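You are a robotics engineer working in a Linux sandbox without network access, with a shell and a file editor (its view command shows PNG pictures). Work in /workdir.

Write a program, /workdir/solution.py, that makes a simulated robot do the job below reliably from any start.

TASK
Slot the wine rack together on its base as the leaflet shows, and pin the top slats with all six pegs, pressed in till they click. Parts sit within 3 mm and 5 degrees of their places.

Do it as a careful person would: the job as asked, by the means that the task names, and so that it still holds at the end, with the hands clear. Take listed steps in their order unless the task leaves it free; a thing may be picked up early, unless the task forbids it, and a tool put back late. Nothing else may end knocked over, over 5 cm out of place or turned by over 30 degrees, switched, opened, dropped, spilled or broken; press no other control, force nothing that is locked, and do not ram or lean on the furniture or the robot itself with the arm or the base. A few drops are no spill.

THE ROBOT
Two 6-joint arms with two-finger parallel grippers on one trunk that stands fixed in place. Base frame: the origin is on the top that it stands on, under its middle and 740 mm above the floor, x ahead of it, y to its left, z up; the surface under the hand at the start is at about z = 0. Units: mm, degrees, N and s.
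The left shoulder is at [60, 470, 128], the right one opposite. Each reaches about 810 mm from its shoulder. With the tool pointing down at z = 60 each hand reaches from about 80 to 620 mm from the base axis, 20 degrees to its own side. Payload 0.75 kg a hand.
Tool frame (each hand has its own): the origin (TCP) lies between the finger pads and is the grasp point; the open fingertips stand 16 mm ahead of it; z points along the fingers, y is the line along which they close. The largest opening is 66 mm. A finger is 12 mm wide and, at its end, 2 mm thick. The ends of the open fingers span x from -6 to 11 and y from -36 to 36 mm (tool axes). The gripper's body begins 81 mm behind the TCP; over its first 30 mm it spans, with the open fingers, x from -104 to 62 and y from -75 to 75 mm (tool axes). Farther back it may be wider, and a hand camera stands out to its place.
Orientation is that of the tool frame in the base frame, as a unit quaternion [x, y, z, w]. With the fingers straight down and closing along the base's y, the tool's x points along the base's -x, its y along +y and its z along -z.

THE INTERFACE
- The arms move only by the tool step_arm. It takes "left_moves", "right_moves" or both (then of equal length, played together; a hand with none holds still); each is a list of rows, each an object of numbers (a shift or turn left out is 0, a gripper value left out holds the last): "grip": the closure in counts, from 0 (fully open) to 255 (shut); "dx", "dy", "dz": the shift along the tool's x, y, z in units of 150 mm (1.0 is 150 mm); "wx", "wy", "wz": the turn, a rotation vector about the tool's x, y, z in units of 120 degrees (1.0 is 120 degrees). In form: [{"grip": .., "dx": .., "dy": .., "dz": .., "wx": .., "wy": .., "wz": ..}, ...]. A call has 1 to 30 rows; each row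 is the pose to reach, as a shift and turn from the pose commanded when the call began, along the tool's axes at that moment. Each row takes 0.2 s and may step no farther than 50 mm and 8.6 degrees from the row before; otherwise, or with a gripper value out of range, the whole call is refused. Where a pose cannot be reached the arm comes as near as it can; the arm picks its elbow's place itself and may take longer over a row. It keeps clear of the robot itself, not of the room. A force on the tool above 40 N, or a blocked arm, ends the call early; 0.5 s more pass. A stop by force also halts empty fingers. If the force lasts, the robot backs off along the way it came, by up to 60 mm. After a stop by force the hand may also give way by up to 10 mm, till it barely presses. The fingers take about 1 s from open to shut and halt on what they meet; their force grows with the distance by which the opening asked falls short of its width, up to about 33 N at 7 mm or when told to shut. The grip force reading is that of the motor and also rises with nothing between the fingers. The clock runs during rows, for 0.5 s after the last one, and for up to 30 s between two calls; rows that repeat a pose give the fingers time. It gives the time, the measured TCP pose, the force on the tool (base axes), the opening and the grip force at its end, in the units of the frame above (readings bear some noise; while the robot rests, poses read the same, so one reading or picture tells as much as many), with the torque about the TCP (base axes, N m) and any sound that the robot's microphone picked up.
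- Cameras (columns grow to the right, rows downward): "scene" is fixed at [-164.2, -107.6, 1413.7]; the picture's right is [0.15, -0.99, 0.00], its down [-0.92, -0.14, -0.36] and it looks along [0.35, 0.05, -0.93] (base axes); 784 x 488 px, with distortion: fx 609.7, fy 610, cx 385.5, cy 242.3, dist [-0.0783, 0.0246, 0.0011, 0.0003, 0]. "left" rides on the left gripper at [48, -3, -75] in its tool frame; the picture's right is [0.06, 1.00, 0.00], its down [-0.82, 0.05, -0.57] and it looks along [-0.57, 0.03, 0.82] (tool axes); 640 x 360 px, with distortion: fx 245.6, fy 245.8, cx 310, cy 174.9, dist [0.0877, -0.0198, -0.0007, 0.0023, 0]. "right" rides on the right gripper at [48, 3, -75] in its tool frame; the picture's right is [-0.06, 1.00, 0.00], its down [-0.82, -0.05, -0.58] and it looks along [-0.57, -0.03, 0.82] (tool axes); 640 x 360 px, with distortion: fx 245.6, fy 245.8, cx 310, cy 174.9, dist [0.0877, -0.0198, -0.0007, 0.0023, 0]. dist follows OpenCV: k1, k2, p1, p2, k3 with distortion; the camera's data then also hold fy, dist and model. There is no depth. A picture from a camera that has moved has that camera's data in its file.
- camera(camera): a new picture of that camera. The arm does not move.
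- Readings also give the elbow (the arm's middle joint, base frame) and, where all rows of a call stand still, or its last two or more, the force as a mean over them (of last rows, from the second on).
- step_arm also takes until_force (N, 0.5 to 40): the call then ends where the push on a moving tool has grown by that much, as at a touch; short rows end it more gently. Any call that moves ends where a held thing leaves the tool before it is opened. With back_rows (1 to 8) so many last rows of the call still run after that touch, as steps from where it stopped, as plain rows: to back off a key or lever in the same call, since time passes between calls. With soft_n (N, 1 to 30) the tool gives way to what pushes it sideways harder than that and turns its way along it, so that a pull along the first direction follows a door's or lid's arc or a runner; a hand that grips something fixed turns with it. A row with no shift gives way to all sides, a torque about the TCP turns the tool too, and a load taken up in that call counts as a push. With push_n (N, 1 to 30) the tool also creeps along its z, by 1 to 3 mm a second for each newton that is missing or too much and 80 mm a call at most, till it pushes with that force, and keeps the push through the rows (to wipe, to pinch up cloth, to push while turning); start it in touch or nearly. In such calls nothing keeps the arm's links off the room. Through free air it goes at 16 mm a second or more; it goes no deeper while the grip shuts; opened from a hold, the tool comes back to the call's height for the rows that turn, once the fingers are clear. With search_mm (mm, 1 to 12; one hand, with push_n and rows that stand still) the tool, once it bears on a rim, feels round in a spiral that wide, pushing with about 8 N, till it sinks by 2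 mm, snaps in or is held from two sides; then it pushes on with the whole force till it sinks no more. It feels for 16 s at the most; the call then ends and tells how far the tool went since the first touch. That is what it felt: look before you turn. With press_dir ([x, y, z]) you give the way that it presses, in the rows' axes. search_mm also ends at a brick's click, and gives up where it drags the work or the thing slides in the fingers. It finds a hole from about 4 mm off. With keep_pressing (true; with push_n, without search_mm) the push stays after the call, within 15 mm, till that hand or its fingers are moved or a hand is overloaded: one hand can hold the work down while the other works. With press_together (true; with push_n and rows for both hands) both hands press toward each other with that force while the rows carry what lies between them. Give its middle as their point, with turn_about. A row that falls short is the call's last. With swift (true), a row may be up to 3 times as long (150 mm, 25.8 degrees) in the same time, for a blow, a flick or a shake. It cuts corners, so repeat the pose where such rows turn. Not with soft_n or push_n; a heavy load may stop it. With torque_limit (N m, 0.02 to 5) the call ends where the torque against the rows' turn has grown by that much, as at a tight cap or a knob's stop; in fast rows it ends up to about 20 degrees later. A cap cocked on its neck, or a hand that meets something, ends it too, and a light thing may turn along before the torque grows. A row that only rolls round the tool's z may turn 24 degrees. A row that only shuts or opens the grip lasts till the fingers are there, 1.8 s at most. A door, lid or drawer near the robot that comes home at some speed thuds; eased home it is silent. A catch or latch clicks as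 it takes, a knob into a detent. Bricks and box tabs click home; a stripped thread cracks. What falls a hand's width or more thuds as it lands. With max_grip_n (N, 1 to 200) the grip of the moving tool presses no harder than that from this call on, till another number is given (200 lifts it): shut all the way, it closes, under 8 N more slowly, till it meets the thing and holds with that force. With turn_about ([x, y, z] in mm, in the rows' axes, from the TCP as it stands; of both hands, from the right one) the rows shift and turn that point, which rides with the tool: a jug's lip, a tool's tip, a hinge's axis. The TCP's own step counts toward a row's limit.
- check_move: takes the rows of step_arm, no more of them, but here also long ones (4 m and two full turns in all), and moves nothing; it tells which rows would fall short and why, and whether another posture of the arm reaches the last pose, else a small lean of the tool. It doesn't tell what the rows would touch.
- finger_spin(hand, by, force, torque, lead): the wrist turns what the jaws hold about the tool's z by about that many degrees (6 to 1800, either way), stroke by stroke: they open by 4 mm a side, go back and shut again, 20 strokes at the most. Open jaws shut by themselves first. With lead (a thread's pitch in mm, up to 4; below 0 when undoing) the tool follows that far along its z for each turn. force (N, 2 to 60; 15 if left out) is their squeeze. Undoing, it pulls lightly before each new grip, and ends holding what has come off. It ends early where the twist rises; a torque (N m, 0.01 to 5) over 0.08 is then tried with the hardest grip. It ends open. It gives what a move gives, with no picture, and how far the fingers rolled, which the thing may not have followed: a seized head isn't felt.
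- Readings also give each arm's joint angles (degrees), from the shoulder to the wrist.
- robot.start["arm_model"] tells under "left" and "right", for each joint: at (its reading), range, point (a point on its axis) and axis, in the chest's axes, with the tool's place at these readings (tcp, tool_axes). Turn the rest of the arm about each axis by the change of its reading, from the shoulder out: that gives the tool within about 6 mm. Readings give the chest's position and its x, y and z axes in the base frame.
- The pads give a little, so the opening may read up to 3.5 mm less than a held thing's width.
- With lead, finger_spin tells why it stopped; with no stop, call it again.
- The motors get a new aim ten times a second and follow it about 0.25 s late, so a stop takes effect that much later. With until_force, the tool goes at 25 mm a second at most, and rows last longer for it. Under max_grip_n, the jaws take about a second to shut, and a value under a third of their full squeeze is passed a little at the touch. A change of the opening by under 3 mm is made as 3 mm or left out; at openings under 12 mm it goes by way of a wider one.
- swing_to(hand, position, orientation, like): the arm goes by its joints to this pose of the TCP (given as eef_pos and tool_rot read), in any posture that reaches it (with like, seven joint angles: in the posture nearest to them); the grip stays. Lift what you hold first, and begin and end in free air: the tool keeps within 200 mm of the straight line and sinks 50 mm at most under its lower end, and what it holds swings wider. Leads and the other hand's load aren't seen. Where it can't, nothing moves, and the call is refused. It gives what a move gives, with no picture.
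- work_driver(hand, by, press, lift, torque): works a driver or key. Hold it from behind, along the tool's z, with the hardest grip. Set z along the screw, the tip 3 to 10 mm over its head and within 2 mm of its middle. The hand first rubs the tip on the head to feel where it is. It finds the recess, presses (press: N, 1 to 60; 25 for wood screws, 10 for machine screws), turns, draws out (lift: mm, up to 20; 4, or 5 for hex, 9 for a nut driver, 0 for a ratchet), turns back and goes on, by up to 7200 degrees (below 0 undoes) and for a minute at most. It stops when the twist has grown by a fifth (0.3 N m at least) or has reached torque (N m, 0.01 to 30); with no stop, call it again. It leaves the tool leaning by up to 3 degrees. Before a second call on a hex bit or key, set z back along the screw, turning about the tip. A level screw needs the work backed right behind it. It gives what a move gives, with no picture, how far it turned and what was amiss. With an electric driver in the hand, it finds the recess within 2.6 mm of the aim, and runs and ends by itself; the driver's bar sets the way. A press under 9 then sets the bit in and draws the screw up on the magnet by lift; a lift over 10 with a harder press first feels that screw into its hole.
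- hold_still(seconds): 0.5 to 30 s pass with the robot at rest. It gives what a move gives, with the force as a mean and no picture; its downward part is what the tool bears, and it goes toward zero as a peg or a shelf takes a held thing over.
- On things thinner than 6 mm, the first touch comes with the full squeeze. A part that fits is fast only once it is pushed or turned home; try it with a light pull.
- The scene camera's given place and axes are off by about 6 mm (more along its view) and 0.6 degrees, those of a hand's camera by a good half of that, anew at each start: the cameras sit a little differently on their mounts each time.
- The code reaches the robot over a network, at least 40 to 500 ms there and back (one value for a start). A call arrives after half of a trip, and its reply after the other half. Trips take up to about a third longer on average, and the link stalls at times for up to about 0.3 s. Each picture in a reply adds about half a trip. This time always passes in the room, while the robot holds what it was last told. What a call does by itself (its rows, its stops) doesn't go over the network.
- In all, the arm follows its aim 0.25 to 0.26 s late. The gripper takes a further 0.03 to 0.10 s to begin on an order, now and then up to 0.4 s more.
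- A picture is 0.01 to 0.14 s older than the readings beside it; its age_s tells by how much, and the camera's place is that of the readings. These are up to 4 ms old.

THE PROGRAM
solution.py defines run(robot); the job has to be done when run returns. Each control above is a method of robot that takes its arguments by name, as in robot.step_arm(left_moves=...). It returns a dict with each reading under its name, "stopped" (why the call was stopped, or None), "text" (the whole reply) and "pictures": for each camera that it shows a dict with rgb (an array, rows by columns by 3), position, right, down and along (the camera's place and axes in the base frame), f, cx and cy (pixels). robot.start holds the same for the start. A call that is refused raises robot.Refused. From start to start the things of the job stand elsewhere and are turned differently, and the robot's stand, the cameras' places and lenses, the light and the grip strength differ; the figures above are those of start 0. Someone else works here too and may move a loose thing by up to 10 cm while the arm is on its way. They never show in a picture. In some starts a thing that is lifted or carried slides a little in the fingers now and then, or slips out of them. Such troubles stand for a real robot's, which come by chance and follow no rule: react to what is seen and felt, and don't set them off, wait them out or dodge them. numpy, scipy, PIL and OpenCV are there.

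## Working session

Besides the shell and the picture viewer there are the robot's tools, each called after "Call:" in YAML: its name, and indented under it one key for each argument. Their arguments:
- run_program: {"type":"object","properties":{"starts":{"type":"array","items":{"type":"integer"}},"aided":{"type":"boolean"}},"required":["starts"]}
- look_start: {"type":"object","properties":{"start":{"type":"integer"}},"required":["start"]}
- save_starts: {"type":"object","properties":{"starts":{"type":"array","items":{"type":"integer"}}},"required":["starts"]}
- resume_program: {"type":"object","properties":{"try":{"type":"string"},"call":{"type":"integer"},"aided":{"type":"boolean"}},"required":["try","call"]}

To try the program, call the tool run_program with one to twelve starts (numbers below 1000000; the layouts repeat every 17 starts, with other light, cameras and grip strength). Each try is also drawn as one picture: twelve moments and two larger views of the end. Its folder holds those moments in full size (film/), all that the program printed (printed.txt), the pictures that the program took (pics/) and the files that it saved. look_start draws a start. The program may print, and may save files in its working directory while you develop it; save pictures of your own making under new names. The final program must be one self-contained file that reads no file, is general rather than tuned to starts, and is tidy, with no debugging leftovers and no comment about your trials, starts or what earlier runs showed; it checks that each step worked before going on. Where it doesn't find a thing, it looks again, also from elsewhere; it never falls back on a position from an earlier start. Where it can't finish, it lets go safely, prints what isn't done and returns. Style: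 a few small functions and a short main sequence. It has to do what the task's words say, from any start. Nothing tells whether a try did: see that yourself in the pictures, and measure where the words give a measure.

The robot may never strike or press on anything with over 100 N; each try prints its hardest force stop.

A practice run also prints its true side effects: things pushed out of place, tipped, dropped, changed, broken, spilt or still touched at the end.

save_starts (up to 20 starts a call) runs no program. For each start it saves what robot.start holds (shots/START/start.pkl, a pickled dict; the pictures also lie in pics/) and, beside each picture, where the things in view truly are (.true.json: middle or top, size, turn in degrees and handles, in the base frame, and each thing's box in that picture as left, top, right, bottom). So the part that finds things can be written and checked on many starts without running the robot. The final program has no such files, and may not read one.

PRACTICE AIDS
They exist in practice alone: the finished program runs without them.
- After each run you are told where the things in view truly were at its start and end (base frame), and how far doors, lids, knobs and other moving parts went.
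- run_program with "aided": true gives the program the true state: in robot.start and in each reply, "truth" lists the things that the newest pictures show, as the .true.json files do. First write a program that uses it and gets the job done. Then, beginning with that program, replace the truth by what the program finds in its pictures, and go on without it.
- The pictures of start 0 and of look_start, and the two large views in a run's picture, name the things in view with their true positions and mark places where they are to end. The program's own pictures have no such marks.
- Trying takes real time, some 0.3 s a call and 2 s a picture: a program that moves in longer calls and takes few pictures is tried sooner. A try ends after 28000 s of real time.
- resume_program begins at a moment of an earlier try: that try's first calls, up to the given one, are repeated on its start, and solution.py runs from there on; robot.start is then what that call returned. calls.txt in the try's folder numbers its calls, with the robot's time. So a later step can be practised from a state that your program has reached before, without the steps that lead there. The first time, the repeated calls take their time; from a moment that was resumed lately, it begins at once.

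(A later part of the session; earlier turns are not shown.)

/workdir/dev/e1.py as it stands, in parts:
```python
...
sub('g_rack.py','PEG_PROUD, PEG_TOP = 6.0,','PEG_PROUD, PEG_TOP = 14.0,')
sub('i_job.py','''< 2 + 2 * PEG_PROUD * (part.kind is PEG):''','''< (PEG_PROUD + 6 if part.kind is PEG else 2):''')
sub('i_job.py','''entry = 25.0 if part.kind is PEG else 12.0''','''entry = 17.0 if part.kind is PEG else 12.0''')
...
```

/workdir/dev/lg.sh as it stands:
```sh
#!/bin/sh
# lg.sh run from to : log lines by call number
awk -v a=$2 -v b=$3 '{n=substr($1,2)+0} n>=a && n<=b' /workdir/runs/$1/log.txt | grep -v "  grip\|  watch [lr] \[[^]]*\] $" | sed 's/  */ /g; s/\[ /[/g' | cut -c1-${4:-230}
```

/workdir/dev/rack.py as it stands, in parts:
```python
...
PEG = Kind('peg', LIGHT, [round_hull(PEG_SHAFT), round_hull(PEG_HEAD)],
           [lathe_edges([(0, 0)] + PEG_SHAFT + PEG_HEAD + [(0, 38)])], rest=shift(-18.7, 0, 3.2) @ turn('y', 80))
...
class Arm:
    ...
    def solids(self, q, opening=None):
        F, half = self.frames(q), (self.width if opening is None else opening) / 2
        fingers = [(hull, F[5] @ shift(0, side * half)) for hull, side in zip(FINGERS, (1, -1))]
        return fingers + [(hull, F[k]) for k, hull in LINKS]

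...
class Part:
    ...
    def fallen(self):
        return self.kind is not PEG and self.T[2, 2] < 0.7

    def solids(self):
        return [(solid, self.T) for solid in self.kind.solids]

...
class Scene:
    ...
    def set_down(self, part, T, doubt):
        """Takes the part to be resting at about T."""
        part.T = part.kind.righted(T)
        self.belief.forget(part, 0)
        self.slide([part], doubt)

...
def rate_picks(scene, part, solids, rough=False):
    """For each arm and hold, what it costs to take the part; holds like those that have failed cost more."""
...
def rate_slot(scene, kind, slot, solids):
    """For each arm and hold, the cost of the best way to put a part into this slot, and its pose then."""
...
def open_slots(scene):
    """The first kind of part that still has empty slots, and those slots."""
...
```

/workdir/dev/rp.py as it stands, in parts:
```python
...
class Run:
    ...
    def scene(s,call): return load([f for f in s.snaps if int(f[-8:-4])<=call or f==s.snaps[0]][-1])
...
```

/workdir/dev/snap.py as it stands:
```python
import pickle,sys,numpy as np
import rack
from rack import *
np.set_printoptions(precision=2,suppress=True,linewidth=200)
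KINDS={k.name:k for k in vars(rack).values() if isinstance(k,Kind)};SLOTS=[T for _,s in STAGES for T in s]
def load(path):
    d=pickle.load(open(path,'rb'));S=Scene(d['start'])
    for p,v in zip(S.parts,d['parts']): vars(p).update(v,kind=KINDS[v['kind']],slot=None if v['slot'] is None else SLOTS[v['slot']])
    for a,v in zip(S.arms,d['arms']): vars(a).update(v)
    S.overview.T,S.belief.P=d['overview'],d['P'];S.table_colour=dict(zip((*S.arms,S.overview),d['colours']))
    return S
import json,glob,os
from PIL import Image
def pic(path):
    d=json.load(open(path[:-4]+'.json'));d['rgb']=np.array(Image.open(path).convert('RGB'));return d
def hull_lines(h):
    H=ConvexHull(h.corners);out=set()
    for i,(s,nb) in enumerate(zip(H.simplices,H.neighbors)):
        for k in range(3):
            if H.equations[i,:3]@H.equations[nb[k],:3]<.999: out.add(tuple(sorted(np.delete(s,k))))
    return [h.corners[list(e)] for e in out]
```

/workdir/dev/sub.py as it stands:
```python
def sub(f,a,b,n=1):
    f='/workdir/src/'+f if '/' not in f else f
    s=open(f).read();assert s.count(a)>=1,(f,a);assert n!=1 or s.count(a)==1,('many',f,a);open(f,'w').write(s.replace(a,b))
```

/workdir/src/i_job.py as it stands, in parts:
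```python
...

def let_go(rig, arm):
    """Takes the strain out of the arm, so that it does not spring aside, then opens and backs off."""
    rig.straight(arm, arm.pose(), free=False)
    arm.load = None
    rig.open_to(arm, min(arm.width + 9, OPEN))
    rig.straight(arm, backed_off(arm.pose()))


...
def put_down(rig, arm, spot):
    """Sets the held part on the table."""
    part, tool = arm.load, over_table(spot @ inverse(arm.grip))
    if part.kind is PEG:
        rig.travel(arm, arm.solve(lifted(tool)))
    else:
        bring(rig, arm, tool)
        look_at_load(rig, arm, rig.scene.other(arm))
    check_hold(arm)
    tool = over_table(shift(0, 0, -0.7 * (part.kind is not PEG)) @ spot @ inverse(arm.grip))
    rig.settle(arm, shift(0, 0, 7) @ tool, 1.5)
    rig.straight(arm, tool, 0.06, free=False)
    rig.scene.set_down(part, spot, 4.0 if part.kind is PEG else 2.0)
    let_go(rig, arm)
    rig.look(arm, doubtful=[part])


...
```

View /workdir/runs/034_start93/film.png

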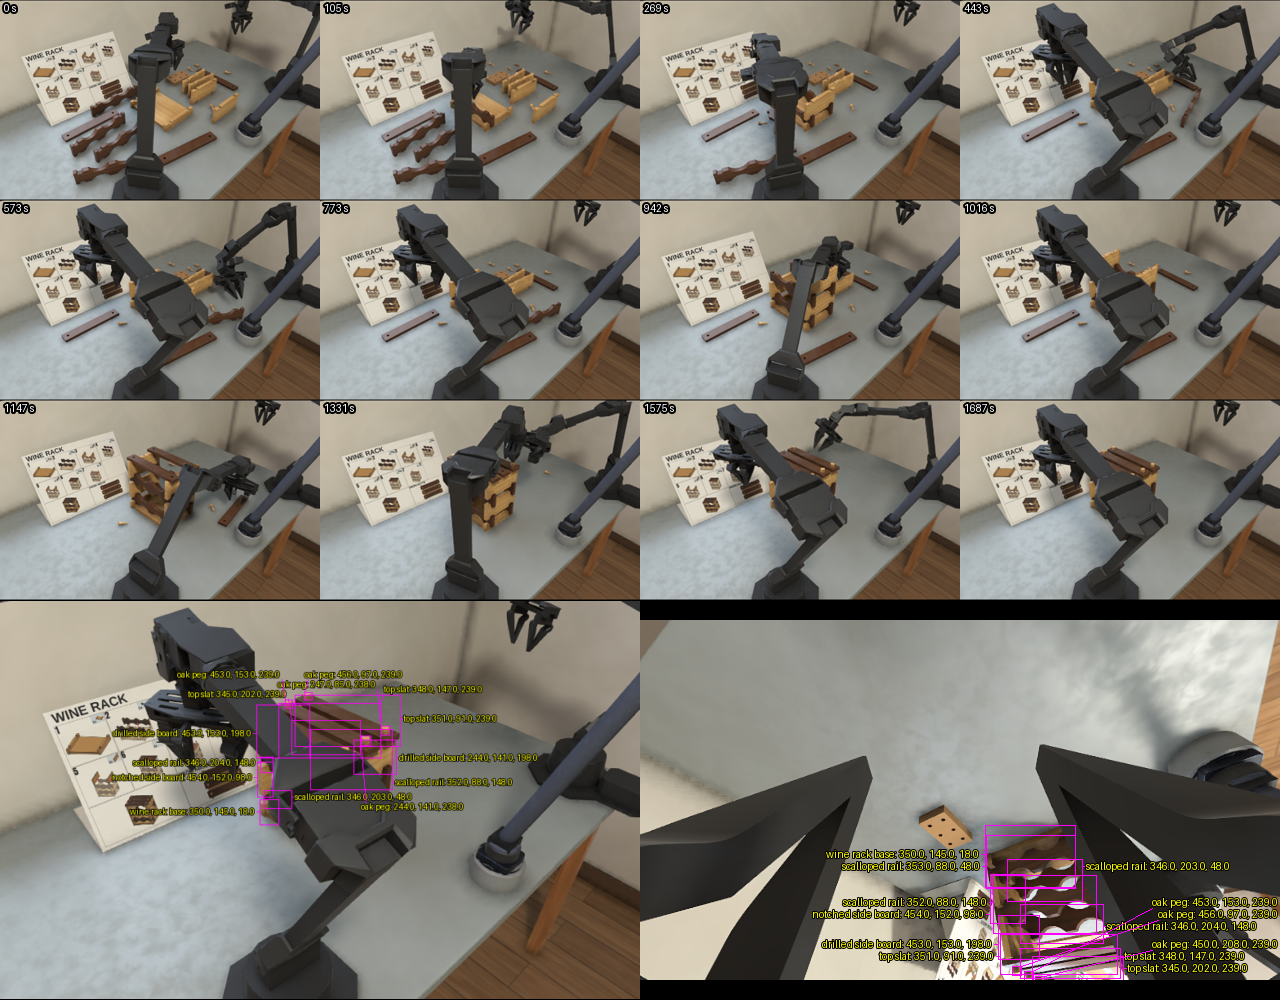

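```bash
cd /workdir; sh dev/lg.sh 034_start93 188 292 260; cat dev/rp.py
```

```text
[188 284s] find r6[298 302]
[189 292s] travel l [266.8 437.8 310.3] err [0.5 -0.1 -1.3]
[191 298s] travel r [267.2 -434.8 310.4] err [0.2 -1.5 -0.5]
[197 308s] find 
[197 308s] CARRY left r6 [297.9 301.7 15.7] -> [187.2 -87.5 28. ] relay cost 12.8 lean 35/50 at [119. 8.2 -10.5] cpu 35
[199 315s] travel r [267. -433.6 312.1] err [0.1 -0.4 1.2]
[202 322s] travel l [163.6 294.6 65.1] err [0.5 0.1 -0. ]
[204 322s] look l:0.69 s:0.87 | r7 [-0.1 -0.1 0. ] 0.34/44 ; p16 [-0. 0.1 -0. ] 0.43/36
[205 324s] straight l d [9.3 19.1 -42.6] err [0. -0.3 0.6] [0.1 0.1 -0.1] F [-0.4 -1.2 1.3] CONTACT
[207 327s] straight l d [0. 0. 55.] err [-0.6 0.6 -1.5] [0.4 0.1 0.5] F [-0.1 0.5 -5.2] 
[209 334s] travel l [106.9 2.2 121.1] err [-0.8 0.8 0. ]
[213 342s] look l:0.78 r:0.87 | r6 [-0.6 1.7 -4.9] 0.89/457 ; inhand [-1.1 0.6 -0.3 1.5 0.6 -1.9]
[214 344s] straight l d [-0.1 -1.2 -46.8] err [0.1 -0.3 0.5] [-0. 0.1 -0.4] F [0.2 -1. 1.3] 
[215 346s] straight l d [-0.1 0.3 -7.5] err [-0.4 0.1 1.2] [-0.4 -0.2 0.1] F [0. -0.9 3.3] CONTACT
[216 347s] straight l d [0. 0. 0.] err [0. -0.2 0.1] [-0. -0.2 0.1] F [1.2 -1. -2.2] CONTACT
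[218 350s] straight l d [19. 22.6 35.9] err [0.7 -0.5 0.4] [-0.1 -0.2 0.4] F [2.3 -4.6 -1.4] 
[219 350s] look l:0.82 | r6 [1.1 1.5 -0. ] 0.81/160
[219 350s] CARRY left r8 [200.8 491.3 28. ] -> [343.1 204.6 148.1] slot cost 7.4 lean 10/10 at [80.8 -0. 26.6] cpu 37
[221 360s] travel r [267.7 -433.4 310.2] err [1.3 -0.2 -0.9]
[224 367s] travel l [232.1 573.5 76.9] err [-0.1 0.5 0.8]
[226 367s] look l:0.87 s:0.80 | d3 [0.1 0. -0. ] 0.47/68
[227 369s] straight l d [-2. -6.6 -49.9] err [0.4 -1.2 0.4] [-0.1 0. 0.1] F [-0.3 0.2 2.9] CONTACT
[228 370s] straight l d [-0.4 1.2 -0.9] err [1.9 0.3 -0.3] [0.1 -0.1 -0.3] F [-3.4 -2.1 0.5] CONTACT
[229 371s] straight l d [-1.9 -0.3 0.3] err [0.4 0.2 -0.8] [0.1 -0.1 -0. ] F [3.5 2. -2.1] CONTACT
[231 374s] straight l d [0. 0. 55.] err [-0.4 -0.1 -1.4] [0. -0.3 0. ] F [-0.1 0.6 -4.6] 
[233 380s] travel l [261. 200.3 202.1] err [-1.8 0.5 0.8]
[237 388s] look l:0.82 r:0.82 | r8 [0.8 1.4 0.5] 0.91/368 ; inhand [-0.9 1.1 -1.1 -0.1 0.3 -0.2]
[238 390s] straight l d [0.9 -0.6 -41.2] err [-0.5 0.4 0.1] [-0. 0.2 -0.4] F [0.6 -0.9 0.7] 
[240 390s] look l:0.79 r:0.80 | r8 [0.1 -0.2 0.1] 0.89/328 ; inhand [-1. 0.8 -1.2 -0.1 0.2 -0.2] ; feet [-0.5 0.2 16.2 -0.5 1.3 15.8]
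[241 391s] straight l d [0.3 -0.3 -4.1] err [0.1 -0.6 0.7] [0.1 -0. 0.1] F [0. 0. 1.5] 
[242 393s] straight l d [-0.1 0.6 -14.2] err [0.1 -0.1 1.8] [0. -0. -0.] F [-0.8 -0.3 7.5] CONTACT
[244 393s] look l:0.82 r:0.81 | r8 [0.3 0.1 -0.2] 0.89/308 ; inhand [-1.2 0.8 -0.9 -0. 0.2 -0.2] ; feet [0.2 0. 0.1 0.2 -0.1 0.4]
[245 394s] straight l d [0. 0. 0.] err [0.1 -0.1 0.1] [0.1 -0.1 -0. ] F [-0.6 -1.5 2.3] CONTACT
[247 398s] straight l d [-6.7 -0.1 49.4] err [1.2 0.2 -0.3] [-0.2 -0.1 0.1] F [0.8 0.4 -1.8] 
[249 398s] look l:0.80 r:0.81 | feet [0.3 0. 0. 0.3 -0. 0.2]
[249 398s] CARRY left r6 [188. -86.5 29.5] -> [138.1 -88.2 28. ] relay cost 13.0 lean 40/40 at [119. 6.6 -11.3] cpu 39
[251 405s] travel r [268.1 -432.4 311.6] err [1.5 0.7 0.4]
[254 412s] travel l [122.9 18.7 109.7] err [0.1 0.1 0.8]
[256 412s] look l:0.86 s:0.84 | 
[257 415s] straight l d [-17.2 -18.3 -41.4] err [0.4 0.6 0.1] [-0.1 -0.1 0.1] F [-0.4 3.8 2.1] CONTACT
[259 418s] straight l d [0. 0. 55.] err [-0.1 0.4 -2.9] [0.3 0.2 -0.2] F [-0.3 -0.3 -3.8] 
[260 420s] travel l [104.2 26.8 123.7] err [-0.5 0.6 0.5]
[263 425s] look l:0.60 r:0.75 | r6 [-1.3 0.9 -7.5] 0.65/437 ; inhand [0.4 0.8 3.2 1.8 -0.4 -2.4]
[264 427s] straight l d [2.6 -0.3 -45.4] err [-0.9 -0.6 0.1] [0. -0. -0.] F [0.2 -0.9 1.1] 
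[265 428s] straight l d [0.9 0.6 -7.1] err [0.4 -0.1 0.7] [0. -0. 0.4] F [0.1 -0.7 1.9] CONTACT
[266 430s] straight l d [0. 0. 0.] err [0.2 -0. -0.1] [-0. 0. 0.] F [0.7 0.5 -1.9] CONTACT
[268 432s] straight l d [22.2 9.8 41.2] err [0.9 -0.5 -1.2] [-0.2 0.1 0.2] F [0.6 1.4 -3.5] 
[269 432s] look l:0.92 | 
[269 432s] CARRY right r6 [138.3 -88.8 28.5] -> [144.5 24.4 28. ] relay cost 12.8 lean 55/55 at [-119. 8.8 -9.9] cpu 40
[271 439s] travel l [266. 438.8 313.7] err [-0.2 0.5 1.9]
[273 443s] travel r [213.9 -189.4 100.9] err [0.1 -0.8 0.2]
[275 443s] look r:0.94 s:0.88 | 
[276 445s] straight r d [-29.3 -9.6 -33.5] err [-0.4 -0.5 -1.2] [-0.1 -0.3 0.1] F [2.4 1.5 -1. ] CONTACT
[278 448s] straight r d [0. 0. 55.] err [1.4 -0.6 -2.1] [-0.2 -0.6 0.2] F [-0.6 -0.9 -4.5] 
[279 450s] travel r [129. -94.9 119.7] err [-0.5 -1.1 -0.4]
[283 456s] look r:0.84 l:0.91 | r6 [-2.4 -1.6 -6.8] 0.91/366 ; inhand [0.5 -0.1 -0.2 -1.8 -0.1 1.9]
[284 458s] straight r d [2. 1.1 -45.7] err [-0.2 0.3 1.3] [-0.3 0.2 0.4] F [0.3 0.1 1.1] 
[285 460s] straight r d [0.2 -0.3 -8.3] err [0.3 0.2 1. ] [0.3 -0.2 0.1] F [0.5 0.4 3.4] CONTACT
[286 461s] straight r d [0. 0. 0.] err [0.1 0.1 0. ] [0.1 0. 0.1] F [-1.4 -1.2 -1.1] CONTACT
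[288 464s] straight r d [30.2 -7.8 33.7] err [-0.2 0.9 -2.6] [0.2 -0.3 -0.5] F [0.2 -0.1 -2.5] 
[289 464s] look r:0.90 | 
[289 464s] CARRY right r6 [146.3 24.3 28.4] -> [143. -2.9 28. ] relay cost 12.4 lean 65/65 at [-119. 9.8 -8.3] cpu 41
[290 469s] travel l [265.1 437.5 311.1] err [-1.1 -0.7 -0.7]
[291 470s] travel r [165.9 -101.1 94. ] err [-0.3 0.1 1.4]
import os;os.environ['OMP_NUM_THREADS']=os.environ['OPENBLAS_NUM_THREADS']='1'
from snap import *
import time
np.set_printoptions(precision=1,suppress=True,linewidth=200)
class Run:
    def __init__(s,name):
        s.dir='/workdir/runs/'+name
        cams=[int(l.split()[0]) for l in open(s.dir+'/calls.txt') if l.split()[-1]=='camera']
        files=sorted((f for f in glob.glob(s.dir+'/pics/*.png') if '/000_' not in f),key=lambda f:int(f.split('/')[-1].split('_')[0]))
        s.pics=dict(zip(cams[-len(files):],files));s.data=pickle.load(open(s.dir+'/data.pkl','rb'));s.snaps=sorted(glob.glob(s.dir+'/snap/*.pkl'))
    def scene(s,call): return load([f for f in s.snaps if int(f[-8:-4])<=call or f==s.snaps[0]][-1])
    def pose(s,S,call):
        r=[r for r in s.data if r['n']<=call]
        if r:
            for a,v in zip(S.arms,r[-1]['arms']): a.q,a.width=v['q'],v['w']
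    def sights(s,S,a,b):
        own={o.name:o for o in (*S.arms,S.overview)};out=[]
        for n,f in s.pics.items():
            if a<=n<=b:
                s.pose(S,n);out.append(Sight(own[f[:-4].split('_')[-1]],pic(f),S.arms));out[-1].n=n
                if S.table_colour: out[-1].classify(S.table_colour[out[-1].owner])
        return out
    def survey(s):
        S=Scene(pickle.load(open(s.snaps[0],'rb'))['start']);sights=s.sights(S,1,39);S.learn_colours(sights);return S,sights
def draw(s,traces,k=2):
    im=np.clip(s.image,0,255).astype(np.uint8)[...,::-1];im=cv2.resize(im,None,fx=k,fy=k,interpolation=cv2.INTER_CUBIC)
    for t in traces:
        if t.sight is s and t.part.T is not None:
            t.place();e,c=t.match(1)
            for u,a,b in zip(t.at,e,c): cv2.circle(im,tuple(np.round(u*k+(k-1)/2).astype(int)),1,(0,255,0) if abs(a)<1 and b>.15 else (255,0,0),-1)
    return im
def crops(sights,point,traces=(),r=30,k=4,cols=6,classes=True):
    ims=[]
    for s in sights:
        u=s.project(np.array(point,float))
        if s.shows(u) and apply(inverse(s.T),np.array(point,float))[2]>20:
            def cut(im,k): return cv2.getRectSubPix(im,(2*r*k,2*r*k),tuple(u*k))
            a=cut(draw(s,traces,k),k);cv2.putText(a,'%s %s'%(s.owner.name,getattr(s,'n','')),(3,12),0,.45,(0,255,255))
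            if classes: a=np.vstack([a,cut(cv2.resize(np.uint8(s.classes[...,::-1]*255),None,fx=k,fy=k),k)[r*k//2:-r*k//2]])
            ims.append(a)
    while len(ims)%cols: ims.append(ims[0]*0)
    cv2.imwrite('/tmp/p.png',np.vstack([np.hstack(ims[i:i+cols]) for i in range(0,len(ims),cols)]))
def name(S,p): return '%s%d'%(p.kind.name[0],S.parts.index(p))
```

```bash
cd /workdir/dev; cat > t70.py <<'E'
from rp import *
R=Run('034_start93')
for c in (219,249,269,289,325,536):
    S=R.scene(c);p=S.parts[6]
    print(c,p.T[:3,3],p.T[:3,2]*100,p.T[:3,0]*100,p.fallen())
    picks=rate_picks(S,p,S.solids([p]));print('  picks',[ (a.name,np.sort(c_)[:3]) for a,c_ in picks.items()])
    kind,slots=open_slots(S)
    places=[rate_slot(S,kind,s,S.solids()) for s in slots]
    print('  direct',[(a.name,(picks[a]+pl[a][0]).min()) for a in S.arms for pl in places])
E
python3 t70.py
```

```text
219 [188.3 -85.9  57.5] [   0.1   -0.9 -100. ] [-72.5  68.8  -0.7] True
  picks [('left', array([inf, inf, inf])), ('right', array([inf, inf, inf]))]
  direct [('left', np.float64(inf)), ('left', np.float64(inf)), ('right', np.float64(inf)), ('right', np.float64(inf))]
249 [187.9 -86.2  57.5] [   0.1   -0.9 -100. ] [-72.5  68.8  -0.7] True
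  picks [('left', array([inf, inf, inf])), ('right', array([inf, inf, inf]))]
  direct [('left', np.float64(inf)), ('right', np.float64(inf))]
269 [138.2 -88.6  56.5] [   0.2   -0.4 -100. ] [-31.7  94.8  -0.5] True
  picks [('left', array([inf, inf, inf])), ('right', array([inf, inf, inf]))]
  direct [('left', np.float64(inf)), ('right', np.float64(inf))]
289 [146.4  24.3  56.4] [  -0.3    0.1 -100. ] [19.8 98.   0.1] True
  picks [('left', array([inf, inf, inf])), ('right', array([inf, inf, inf]))]
  direct [('left', np.float64(inf)), ('right', np.float64(inf))]
325 [136.3 -38.9  56.9] [   0.4    0.2 -100. ] [37.8 92.6  0.4] True
  picks [('left', array([inf, inf, inf])), ('right', array([inf, inf, inf]))]
  direct [('left', np.float64(inf)), ('right', np.float64(inf))]
536 [132.4  12.1  -0. ] [  0.2  -0.1 100. ] [18.2 98.3  0. ] False
  picks [('left', array([1.4, 1.5, 1.6])), ('right', array([1.5, 2. , 2. ]))]
  direct [('left', np.float64(2.650161591957931)), ('right', np.float64(inf))]
```

```bash
cd /workdir; ./e <<'E'
from sub import sub
sub('i_job.py', """    rig.scene.set_down(part, spot, 4.0 if part.kind is PEG else 2.0)
    let_go(rig, arm)
""", """    let_go(rig, arm)
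    rig.scene.set_down(part, spot, 4.0 if part.kind is PEG else 2.0)
""")
E
sh dev/lg.sh 034_start99 432 520 240; echo; sh dev/lg.sh 034_start100 372 410 240
```

```text
[433 813s] look l:0.65 r:0.80 | r9 [-0.1 -0.1 0. ] 0.44/52 ; feet [-0.5 -0.7 0.3 -0.5 0. -0. ]
[433 813s] CARRY left p18 [251.1 181.8 7.5] -> [454.1 297. 249.9] slot cost 2.5 lean 25/55 at [-7. -0. 41.3] cpu 45
[435 822s] travel r [273.9 -442.1 310.2] err [1.3 -0.5 0.9]
[437 828s] travel l [239.4 144.1 66.9] err [-0.1 -2.9 2.1]
[439 828s] look l:0.71 s:0.77 | 
[440 830s] straight l d [-0.1 3.2 -1.9] err [-0.7 -1.4 -1.2] [0. -0. -0.3] F [2.7 -5.5 -1. ] 
[441 832s] straight l d [6. 16.4 -44.8] err [1.1 0.8 1.5] [0.1 -0.1 -0. ] F [1. -1.3 1.1] CONTACT
[442 834s] straight l d [-1.1 -0.8 -2. ] err [0.5 1. 0.8] [0.1 0.1 0.1] F [-1.9 2.7 1.4] CONTACT
[444 837s] straight l d [0. 0. 55.] err [-0.1 1. -2.5] [0.4 0.4 -0.2] F [0.5 1.5 -3.4] 
[446 844s] travel l [451.9 306.9 304.4] err [-1.3 3.1 2.2]
[446 844s] watch r [271.4 -442.7 310. ] NONE
[448 844s] look l:0.80 r:0.75 | p18 [0.9 -1.2 -1.3] 0.74/53 ; inhand [-0.5 0.6 2.5 1.6 0.9 1. ] ; feet [2.4 0.2 42.8]
[449 847s] straight l d [-0.3 -2.1 -9. ] err [-0.5 -0.3 -0.1] [0.2 0. 0.2] F [6.1 0.3 2.2] 
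[451 847s] look l:0.80 r:0.76 | p18 [0.3 -1. 0.5] 0.60/60 ; inhand [-1.2 0.5 2.8 1.7 0. 1.2] ; feet [-1.4 0.8 34.4]
[452 849s] straight l d [0.4 1.2 -4.2] err [-0.2 -0.9 1. ] [-0.4 -0.2 0.1] F [3.5 0.8 1.7] 
[453 851s] straight l d [0.2 0.9 -1. ] err [-0.3 -0.8 0.5] [-0.4 0. 0. ] F [-2.5 -0.6 -0.7] 
[454 852s] straight l d [0.3 0.8 -0.5] err [-0.7 0.6 -1. ] [0.2 -0.2 -0.3] F [-4. -0.9 -1.8] 
[455 853s] straight l d [0.7 -0.6 1. ] err [-1. -0.2 -0.8] [0.4 0.1 0. ] F [-2.4 0.9 -2.7] 
[456 855s] straight l d [1. 0.2 0.8] err [0.5 -0.4 0.6] [-0.1 -0. -0.2] F [1.3 0.9 -2.1] 
[457 857s] straight l d [-0.5 0.4 -20.1] err [0.5 -0.5 3.3] [0.1 -0.3 -0.1] F [-0.3 0.9 6.2] CONTACT
[459 857s] look l:0.76 r:0.76 | p18 [0.7 -1.3 -0.6] 0.81/34 ; inhand [-2. 1.2 4.7 6.4 1.2 5.3] ; feet [-2.1 -0.6 13.3]
[460 860s] bear l 12 err [0.7 -0.3 2.6] F [1.9 0.5 18.4] lean 55
[462 860s] look l:0.67 r:0.76 | p18 [1.6 -4.2 -0.8] 0.59/33 ; inhand [-4.3 0.9 9.4 4.7 3.1 4.3] ; feet [-7.1 -2.5 12. ]
[463 862s] straight l d [0. 0. 0.] err [-0.1 -0.3 0.5] [-0.1 -0.2 -0.2] F [0.5 -0.3 0.1] CONTACT
[465 866s] straight l d [-11.1 29.6 33.1] err [-0.2 0.1 -1.7] [0.1 0.1 -0.3] F [0.2 -1.2 -2.7] 
[467 866s] look l:0.74 r:0.76 | p18 [-1.1 1.9 -0.8] 0.54/53 ; feet [-5.1 -1.3 11.7]
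[467 866s] PRINT Trying again, as the peg has not stayed in its place
[467 866s] RECOVER
[469 872s] travel l [275. 445.7 311.6] err [-0.2 -1.4 0.9]
[474 874s] look s:0.79 l:0.73 r:0.76 | p18 [-0.9 2.4 0.7] 0.34/28 ; feet [-2.5 -0.7 12.4]
[474 874s] PRESS p18
[477 884s] travel l [453.9 301.5 312.3] err [-0.6 0.7 -0.4]
[480 890s] chase p18
[480 890s] look r:0.80 | p18 [-0.9 6.8 0.3] 0.19/25 ; feet [4.1 -0.2 12.6]
[481 892s] straight l d [-0.5 0.5 -23.5] err [0.8 -0.2 1.1] [0.3 -0.1 0.1] F [5.8 -1.7 5. ] 
[482 894s] bear l 12 err [-2.1 0.7 1.1] F [5.1 -2.5 13.3] lean 20
[483 896s] bear l 22 err [-2.8 1.3 0.7] F [6.3 -3.5 21.9] lean 20
[484 897s] bear l 25 err [-3.3 2. -1.8] F [6.9 -3.2 19. ] lean 20
[485 899s] TEXT ['heard: snap']
[485 899s] bear l 28 err [-3.1 2. 0.4] F [8.5 -4. 29.1] lean 20
[486 901s] bear l 22 err [-3.1 2. 0.4] F [3.9 -2.9 19.9] lean 20
[487 903s] straight l d [3.1 -2. 39.6] err [-0.5 1.1 -0.5] [-0.1 0. -0.2] F [-4.6 1.8 -4.2] 
[488 903s] look r:0.81 | d3 [-1. 0.1 0. ] 0.52/31 ; n4 [-1. 0.1 -0. ] 0.00/0 ; p18 [-0.9 0.3 0.4] 0.33/21 ; feet [-0.2 -0.2 0.4]
[488 903s] pressed True
[488 903s] CARRY left p19 [194.9 -13.5 7.2] -> [397.7 293.5 249.9] slot cost 2.7 lean 25/55 at [-10.7 -0. 36.1] cpu 47
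[490 910s] travel r [273.7 -440.9 310.7] err [1.2 0.8 1.4]
[493 920s] travel l [206.3 14.9 68.6] err [3.2 -1.9 1.7]
[495 920s] look l:0.80 s:0.76 | 
[496 922s] straight l d [-2.9 1.2 -1.6] err [-0.4 -0.8 -1.5] [-0.1 -0. 0.3] F [2.4 -4.9 -0.8] 
[497 924s] straight l d [-4. -14.9 -44.4] err [-1.5 0.2 0.8] [-0. -0.3 0.2] F [-1.3 4.2 0.5] CONTACT
[498 926s] straight l d [1.5 -0.2 -1.3] err [0.2 1. 0.6] [-0.2 0.1 -0.1] F [-3. 4.6 0.7] CONTACT
[500 930s] straight l d [0. 0. 55.] err [0. 1.2 -1.9] [-0.1 0.2 -0.2] F [0.1 0.7 -3. ] 
[503 942s] travel l [394.5 302.5 302.2] err [-1.2 -0.2 3.4]
[507 950s] look l:0.73 r:0.82 | r7 [-0. 0.3 0. ] 0.48/50 ; p19 [-0.1 0.5 -0.1] 0.69/74 ; inhand [-2.3 -0.3 -0.2 -0.2 0.3 -0.7] ; feet [-0. 0.4 42.8]
[508 952s] straight l d [0.5 -0.2 -8.7] err [-0.3 -0.4 1.5] [-0.3 0.2 -0. ] F [3.2 0.8 2. ] 
[510 952s] look l:0.71 r:0.82 | n5 [-0.1 0.1 0. ] 0.41/29 ; p19 [-0.1 0.5 -0.3] 0.68/73 ; inhand [-2.7 -0.2 -0.4 -0.2 0. -0.8] ; feet [-0.1 -0.1 35.3]
[511 954s] straight l d [0.2 0.1 -5.3] err [-0.2 0.3 -0.2] [0. 0. -0.1] F [3.1 0.2 2.6] 
[512 957s] straight l d [0.2 -0.3 -19.3] err [-0.1 -0.7 4.3] [0.4 0.6 0.1] F [-0.2 2. 6.1] CONTACT
[514 957s] look l:0.71 r:0.83 | p19 [0. 0.4 0.7] 0.54/56 ; inhand [-2.9 0.4 -1.3 1.9 2.1 -0.4] ; feet [0.3 0. 15.6]
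[515 960s] bear l 12 err [0.1 0.4 -0.3] F [0.3 3.1 14.9] lean 56
[517 960s] look l:0.74 r:0.83 | p19 [-0.2 -0.1 -0.3] 0.60/52 ; inhand [-1.8 -0.1 -0.5 0.5 -2.1 -1.4] ; feet [0.4 0.1 9.5]
[518 962s] straight l d [0. 0. 0.] err [0.2 -0.1 0.1] [0. 0.1 -0.3] F [1.7 0.7 2.5] CONTACT
[520 966s] straight l d [-10.8 29.6 33.3] err [-0.2 -0.7 -3.3] [0.2 0. -0.4] F [0.8 -0.8 -3.5] 

[372 604s] look r:0.86 s:0.75 | 
[373 607s] straight r d [-0.2 -1.2 -51.8] err [-0.4 1.2 0.7] [0.1 -0.2 -0.1] F [0.3 1.4 2.8] CONTACT
[374 608s] straight r d [0.4 -1.2 -1.2] err [0.2 0.8 0.5] [0.1 -0. -0.1] F [0.1 0.5 2.5] CONTACT
[376 612s] straight r d [0. 0. 55.] err [0.7 0.2 -1.4] [-0. 0.3 0.2] F [-0.2 0.8 -4.4] 
[377 615s] travel r [157. -41.2 73.9] err [-0.9 -0.8 0.6]
[380 618s] look r:0.90 l:0.81 | s12 [-0.5 0.1 0.9] 0.95/235 ; inhand [0.7 0.5 -0.7 -0.1 -0.1 -0. ]
[381 621s] straight r d [1.6 0.1 -49.9] err [0.8 0.2 0.7] [0.1 -0.3 0.3] F [0.9 1.8 1.6] 
[382 622s] straight r d [-0.8 -0.2 -7.7] err [0.8 0.8 1.5] [0.1 -0.3 0.3] F [1.2 1.3 4. ] CONTACT
[383 624s] straight r d [0. 0. 0.] err [0. -0.4 -0. ] [-0.1 0.1 0. ] F [0.1 0.6 -0.1] CONTACT
[385 627s] straight r d [-0.2 0. 50. ] err [0.5 0.1 -2.6] [0.1 0.2 -0. ] F [-0.1 -0.3 -3.8] 
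[386 627s] look r:0.94 | s12 [-0.6 -0.9 0. ] 0.97/111
[386 627s] CARRY left s12 [156. -44.1 7.2] -> [493.1 -2. 238.8] slot cost 6.4 lean 40/40 at [37.8 -0. 20.3] cpu 39
[387 631s] travel r [272.7 -441.4 309.2] err [0.1 -0.1 0.4]
[389 635s] travel l [191.7 7. 63.7] err [-0.1 0.3 0.9]
[391 635s] look l:0.87 s:0.74 | s12 [0.1 0.9 -0. ] 0.89/147
[392 637s] straight l d [-13.6 -19.3 -41.6] err [0.2 -0.3 0.5] [-0.1 -0.1 -0.1] F [-1.7 4.1 1.3] CONTACT
[394 641s] straight l d [0. 0. 55.] err [-0.1 0.6 -2.8] [0.2 0.1 -0.2] F [0.1 -0.7 -4.4] 
[394 641s] PRINT Trying again, as out of reach of the left arm
[394 641s] RECOVER
[396 643s] travel l [177.4 -13.2 128.3] err [-0.5 0.1 -1.7]
[398 645s] travel l [142.9 -59.3 77.5] err [0.1 0.4 1.3]
[403 653s] look l:0.99 r:0.97 | s12 [-0. -0.7 -0.8] 0.98/276 ; inhand [1.6 0.6 0.9 0.2 0.1 0.2]
[404 655s] straight l d [-0.3 2. -49.1] err [-0.1 -0.3 0.9] [-0.1 0. -0.3] F [0. -0.2 1.5] 
[405 657s] straight l d [0.1 0.3 -7.9] err [0.2 0.1 1.3] [0.1 -0. -0.1] F [-1.1 0.1 3.6] CONTACT
[406 658s] straight l d [0. 0. 0.] err [0. 0.1 0. ] [-0. 0.1 0.1] F [-1.1 -0.1 0. ] CONTACT
[408 661s] straight l d [13.8 20.2 41.1] err [0.1 0.1 -0.3] [0.3 -0. -0.1] F [1.1 -4.3 -2.5] 
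[409 661s] look l:0.98 | 
```

```bash
cd /workdir; echo '{"drop":["rail","notched board","drilled board","slat","peg"],"dropp":0.3,"dropat":[0,0.8],"misses":3,"overlays":false}' > dev/cfg.json; ./e <<'E'
E
df -h /workdir | tail -1; du -sh runs
```

```text
/dev/vda        252G  9.6G   72G  12% /
8.0G	runs
```

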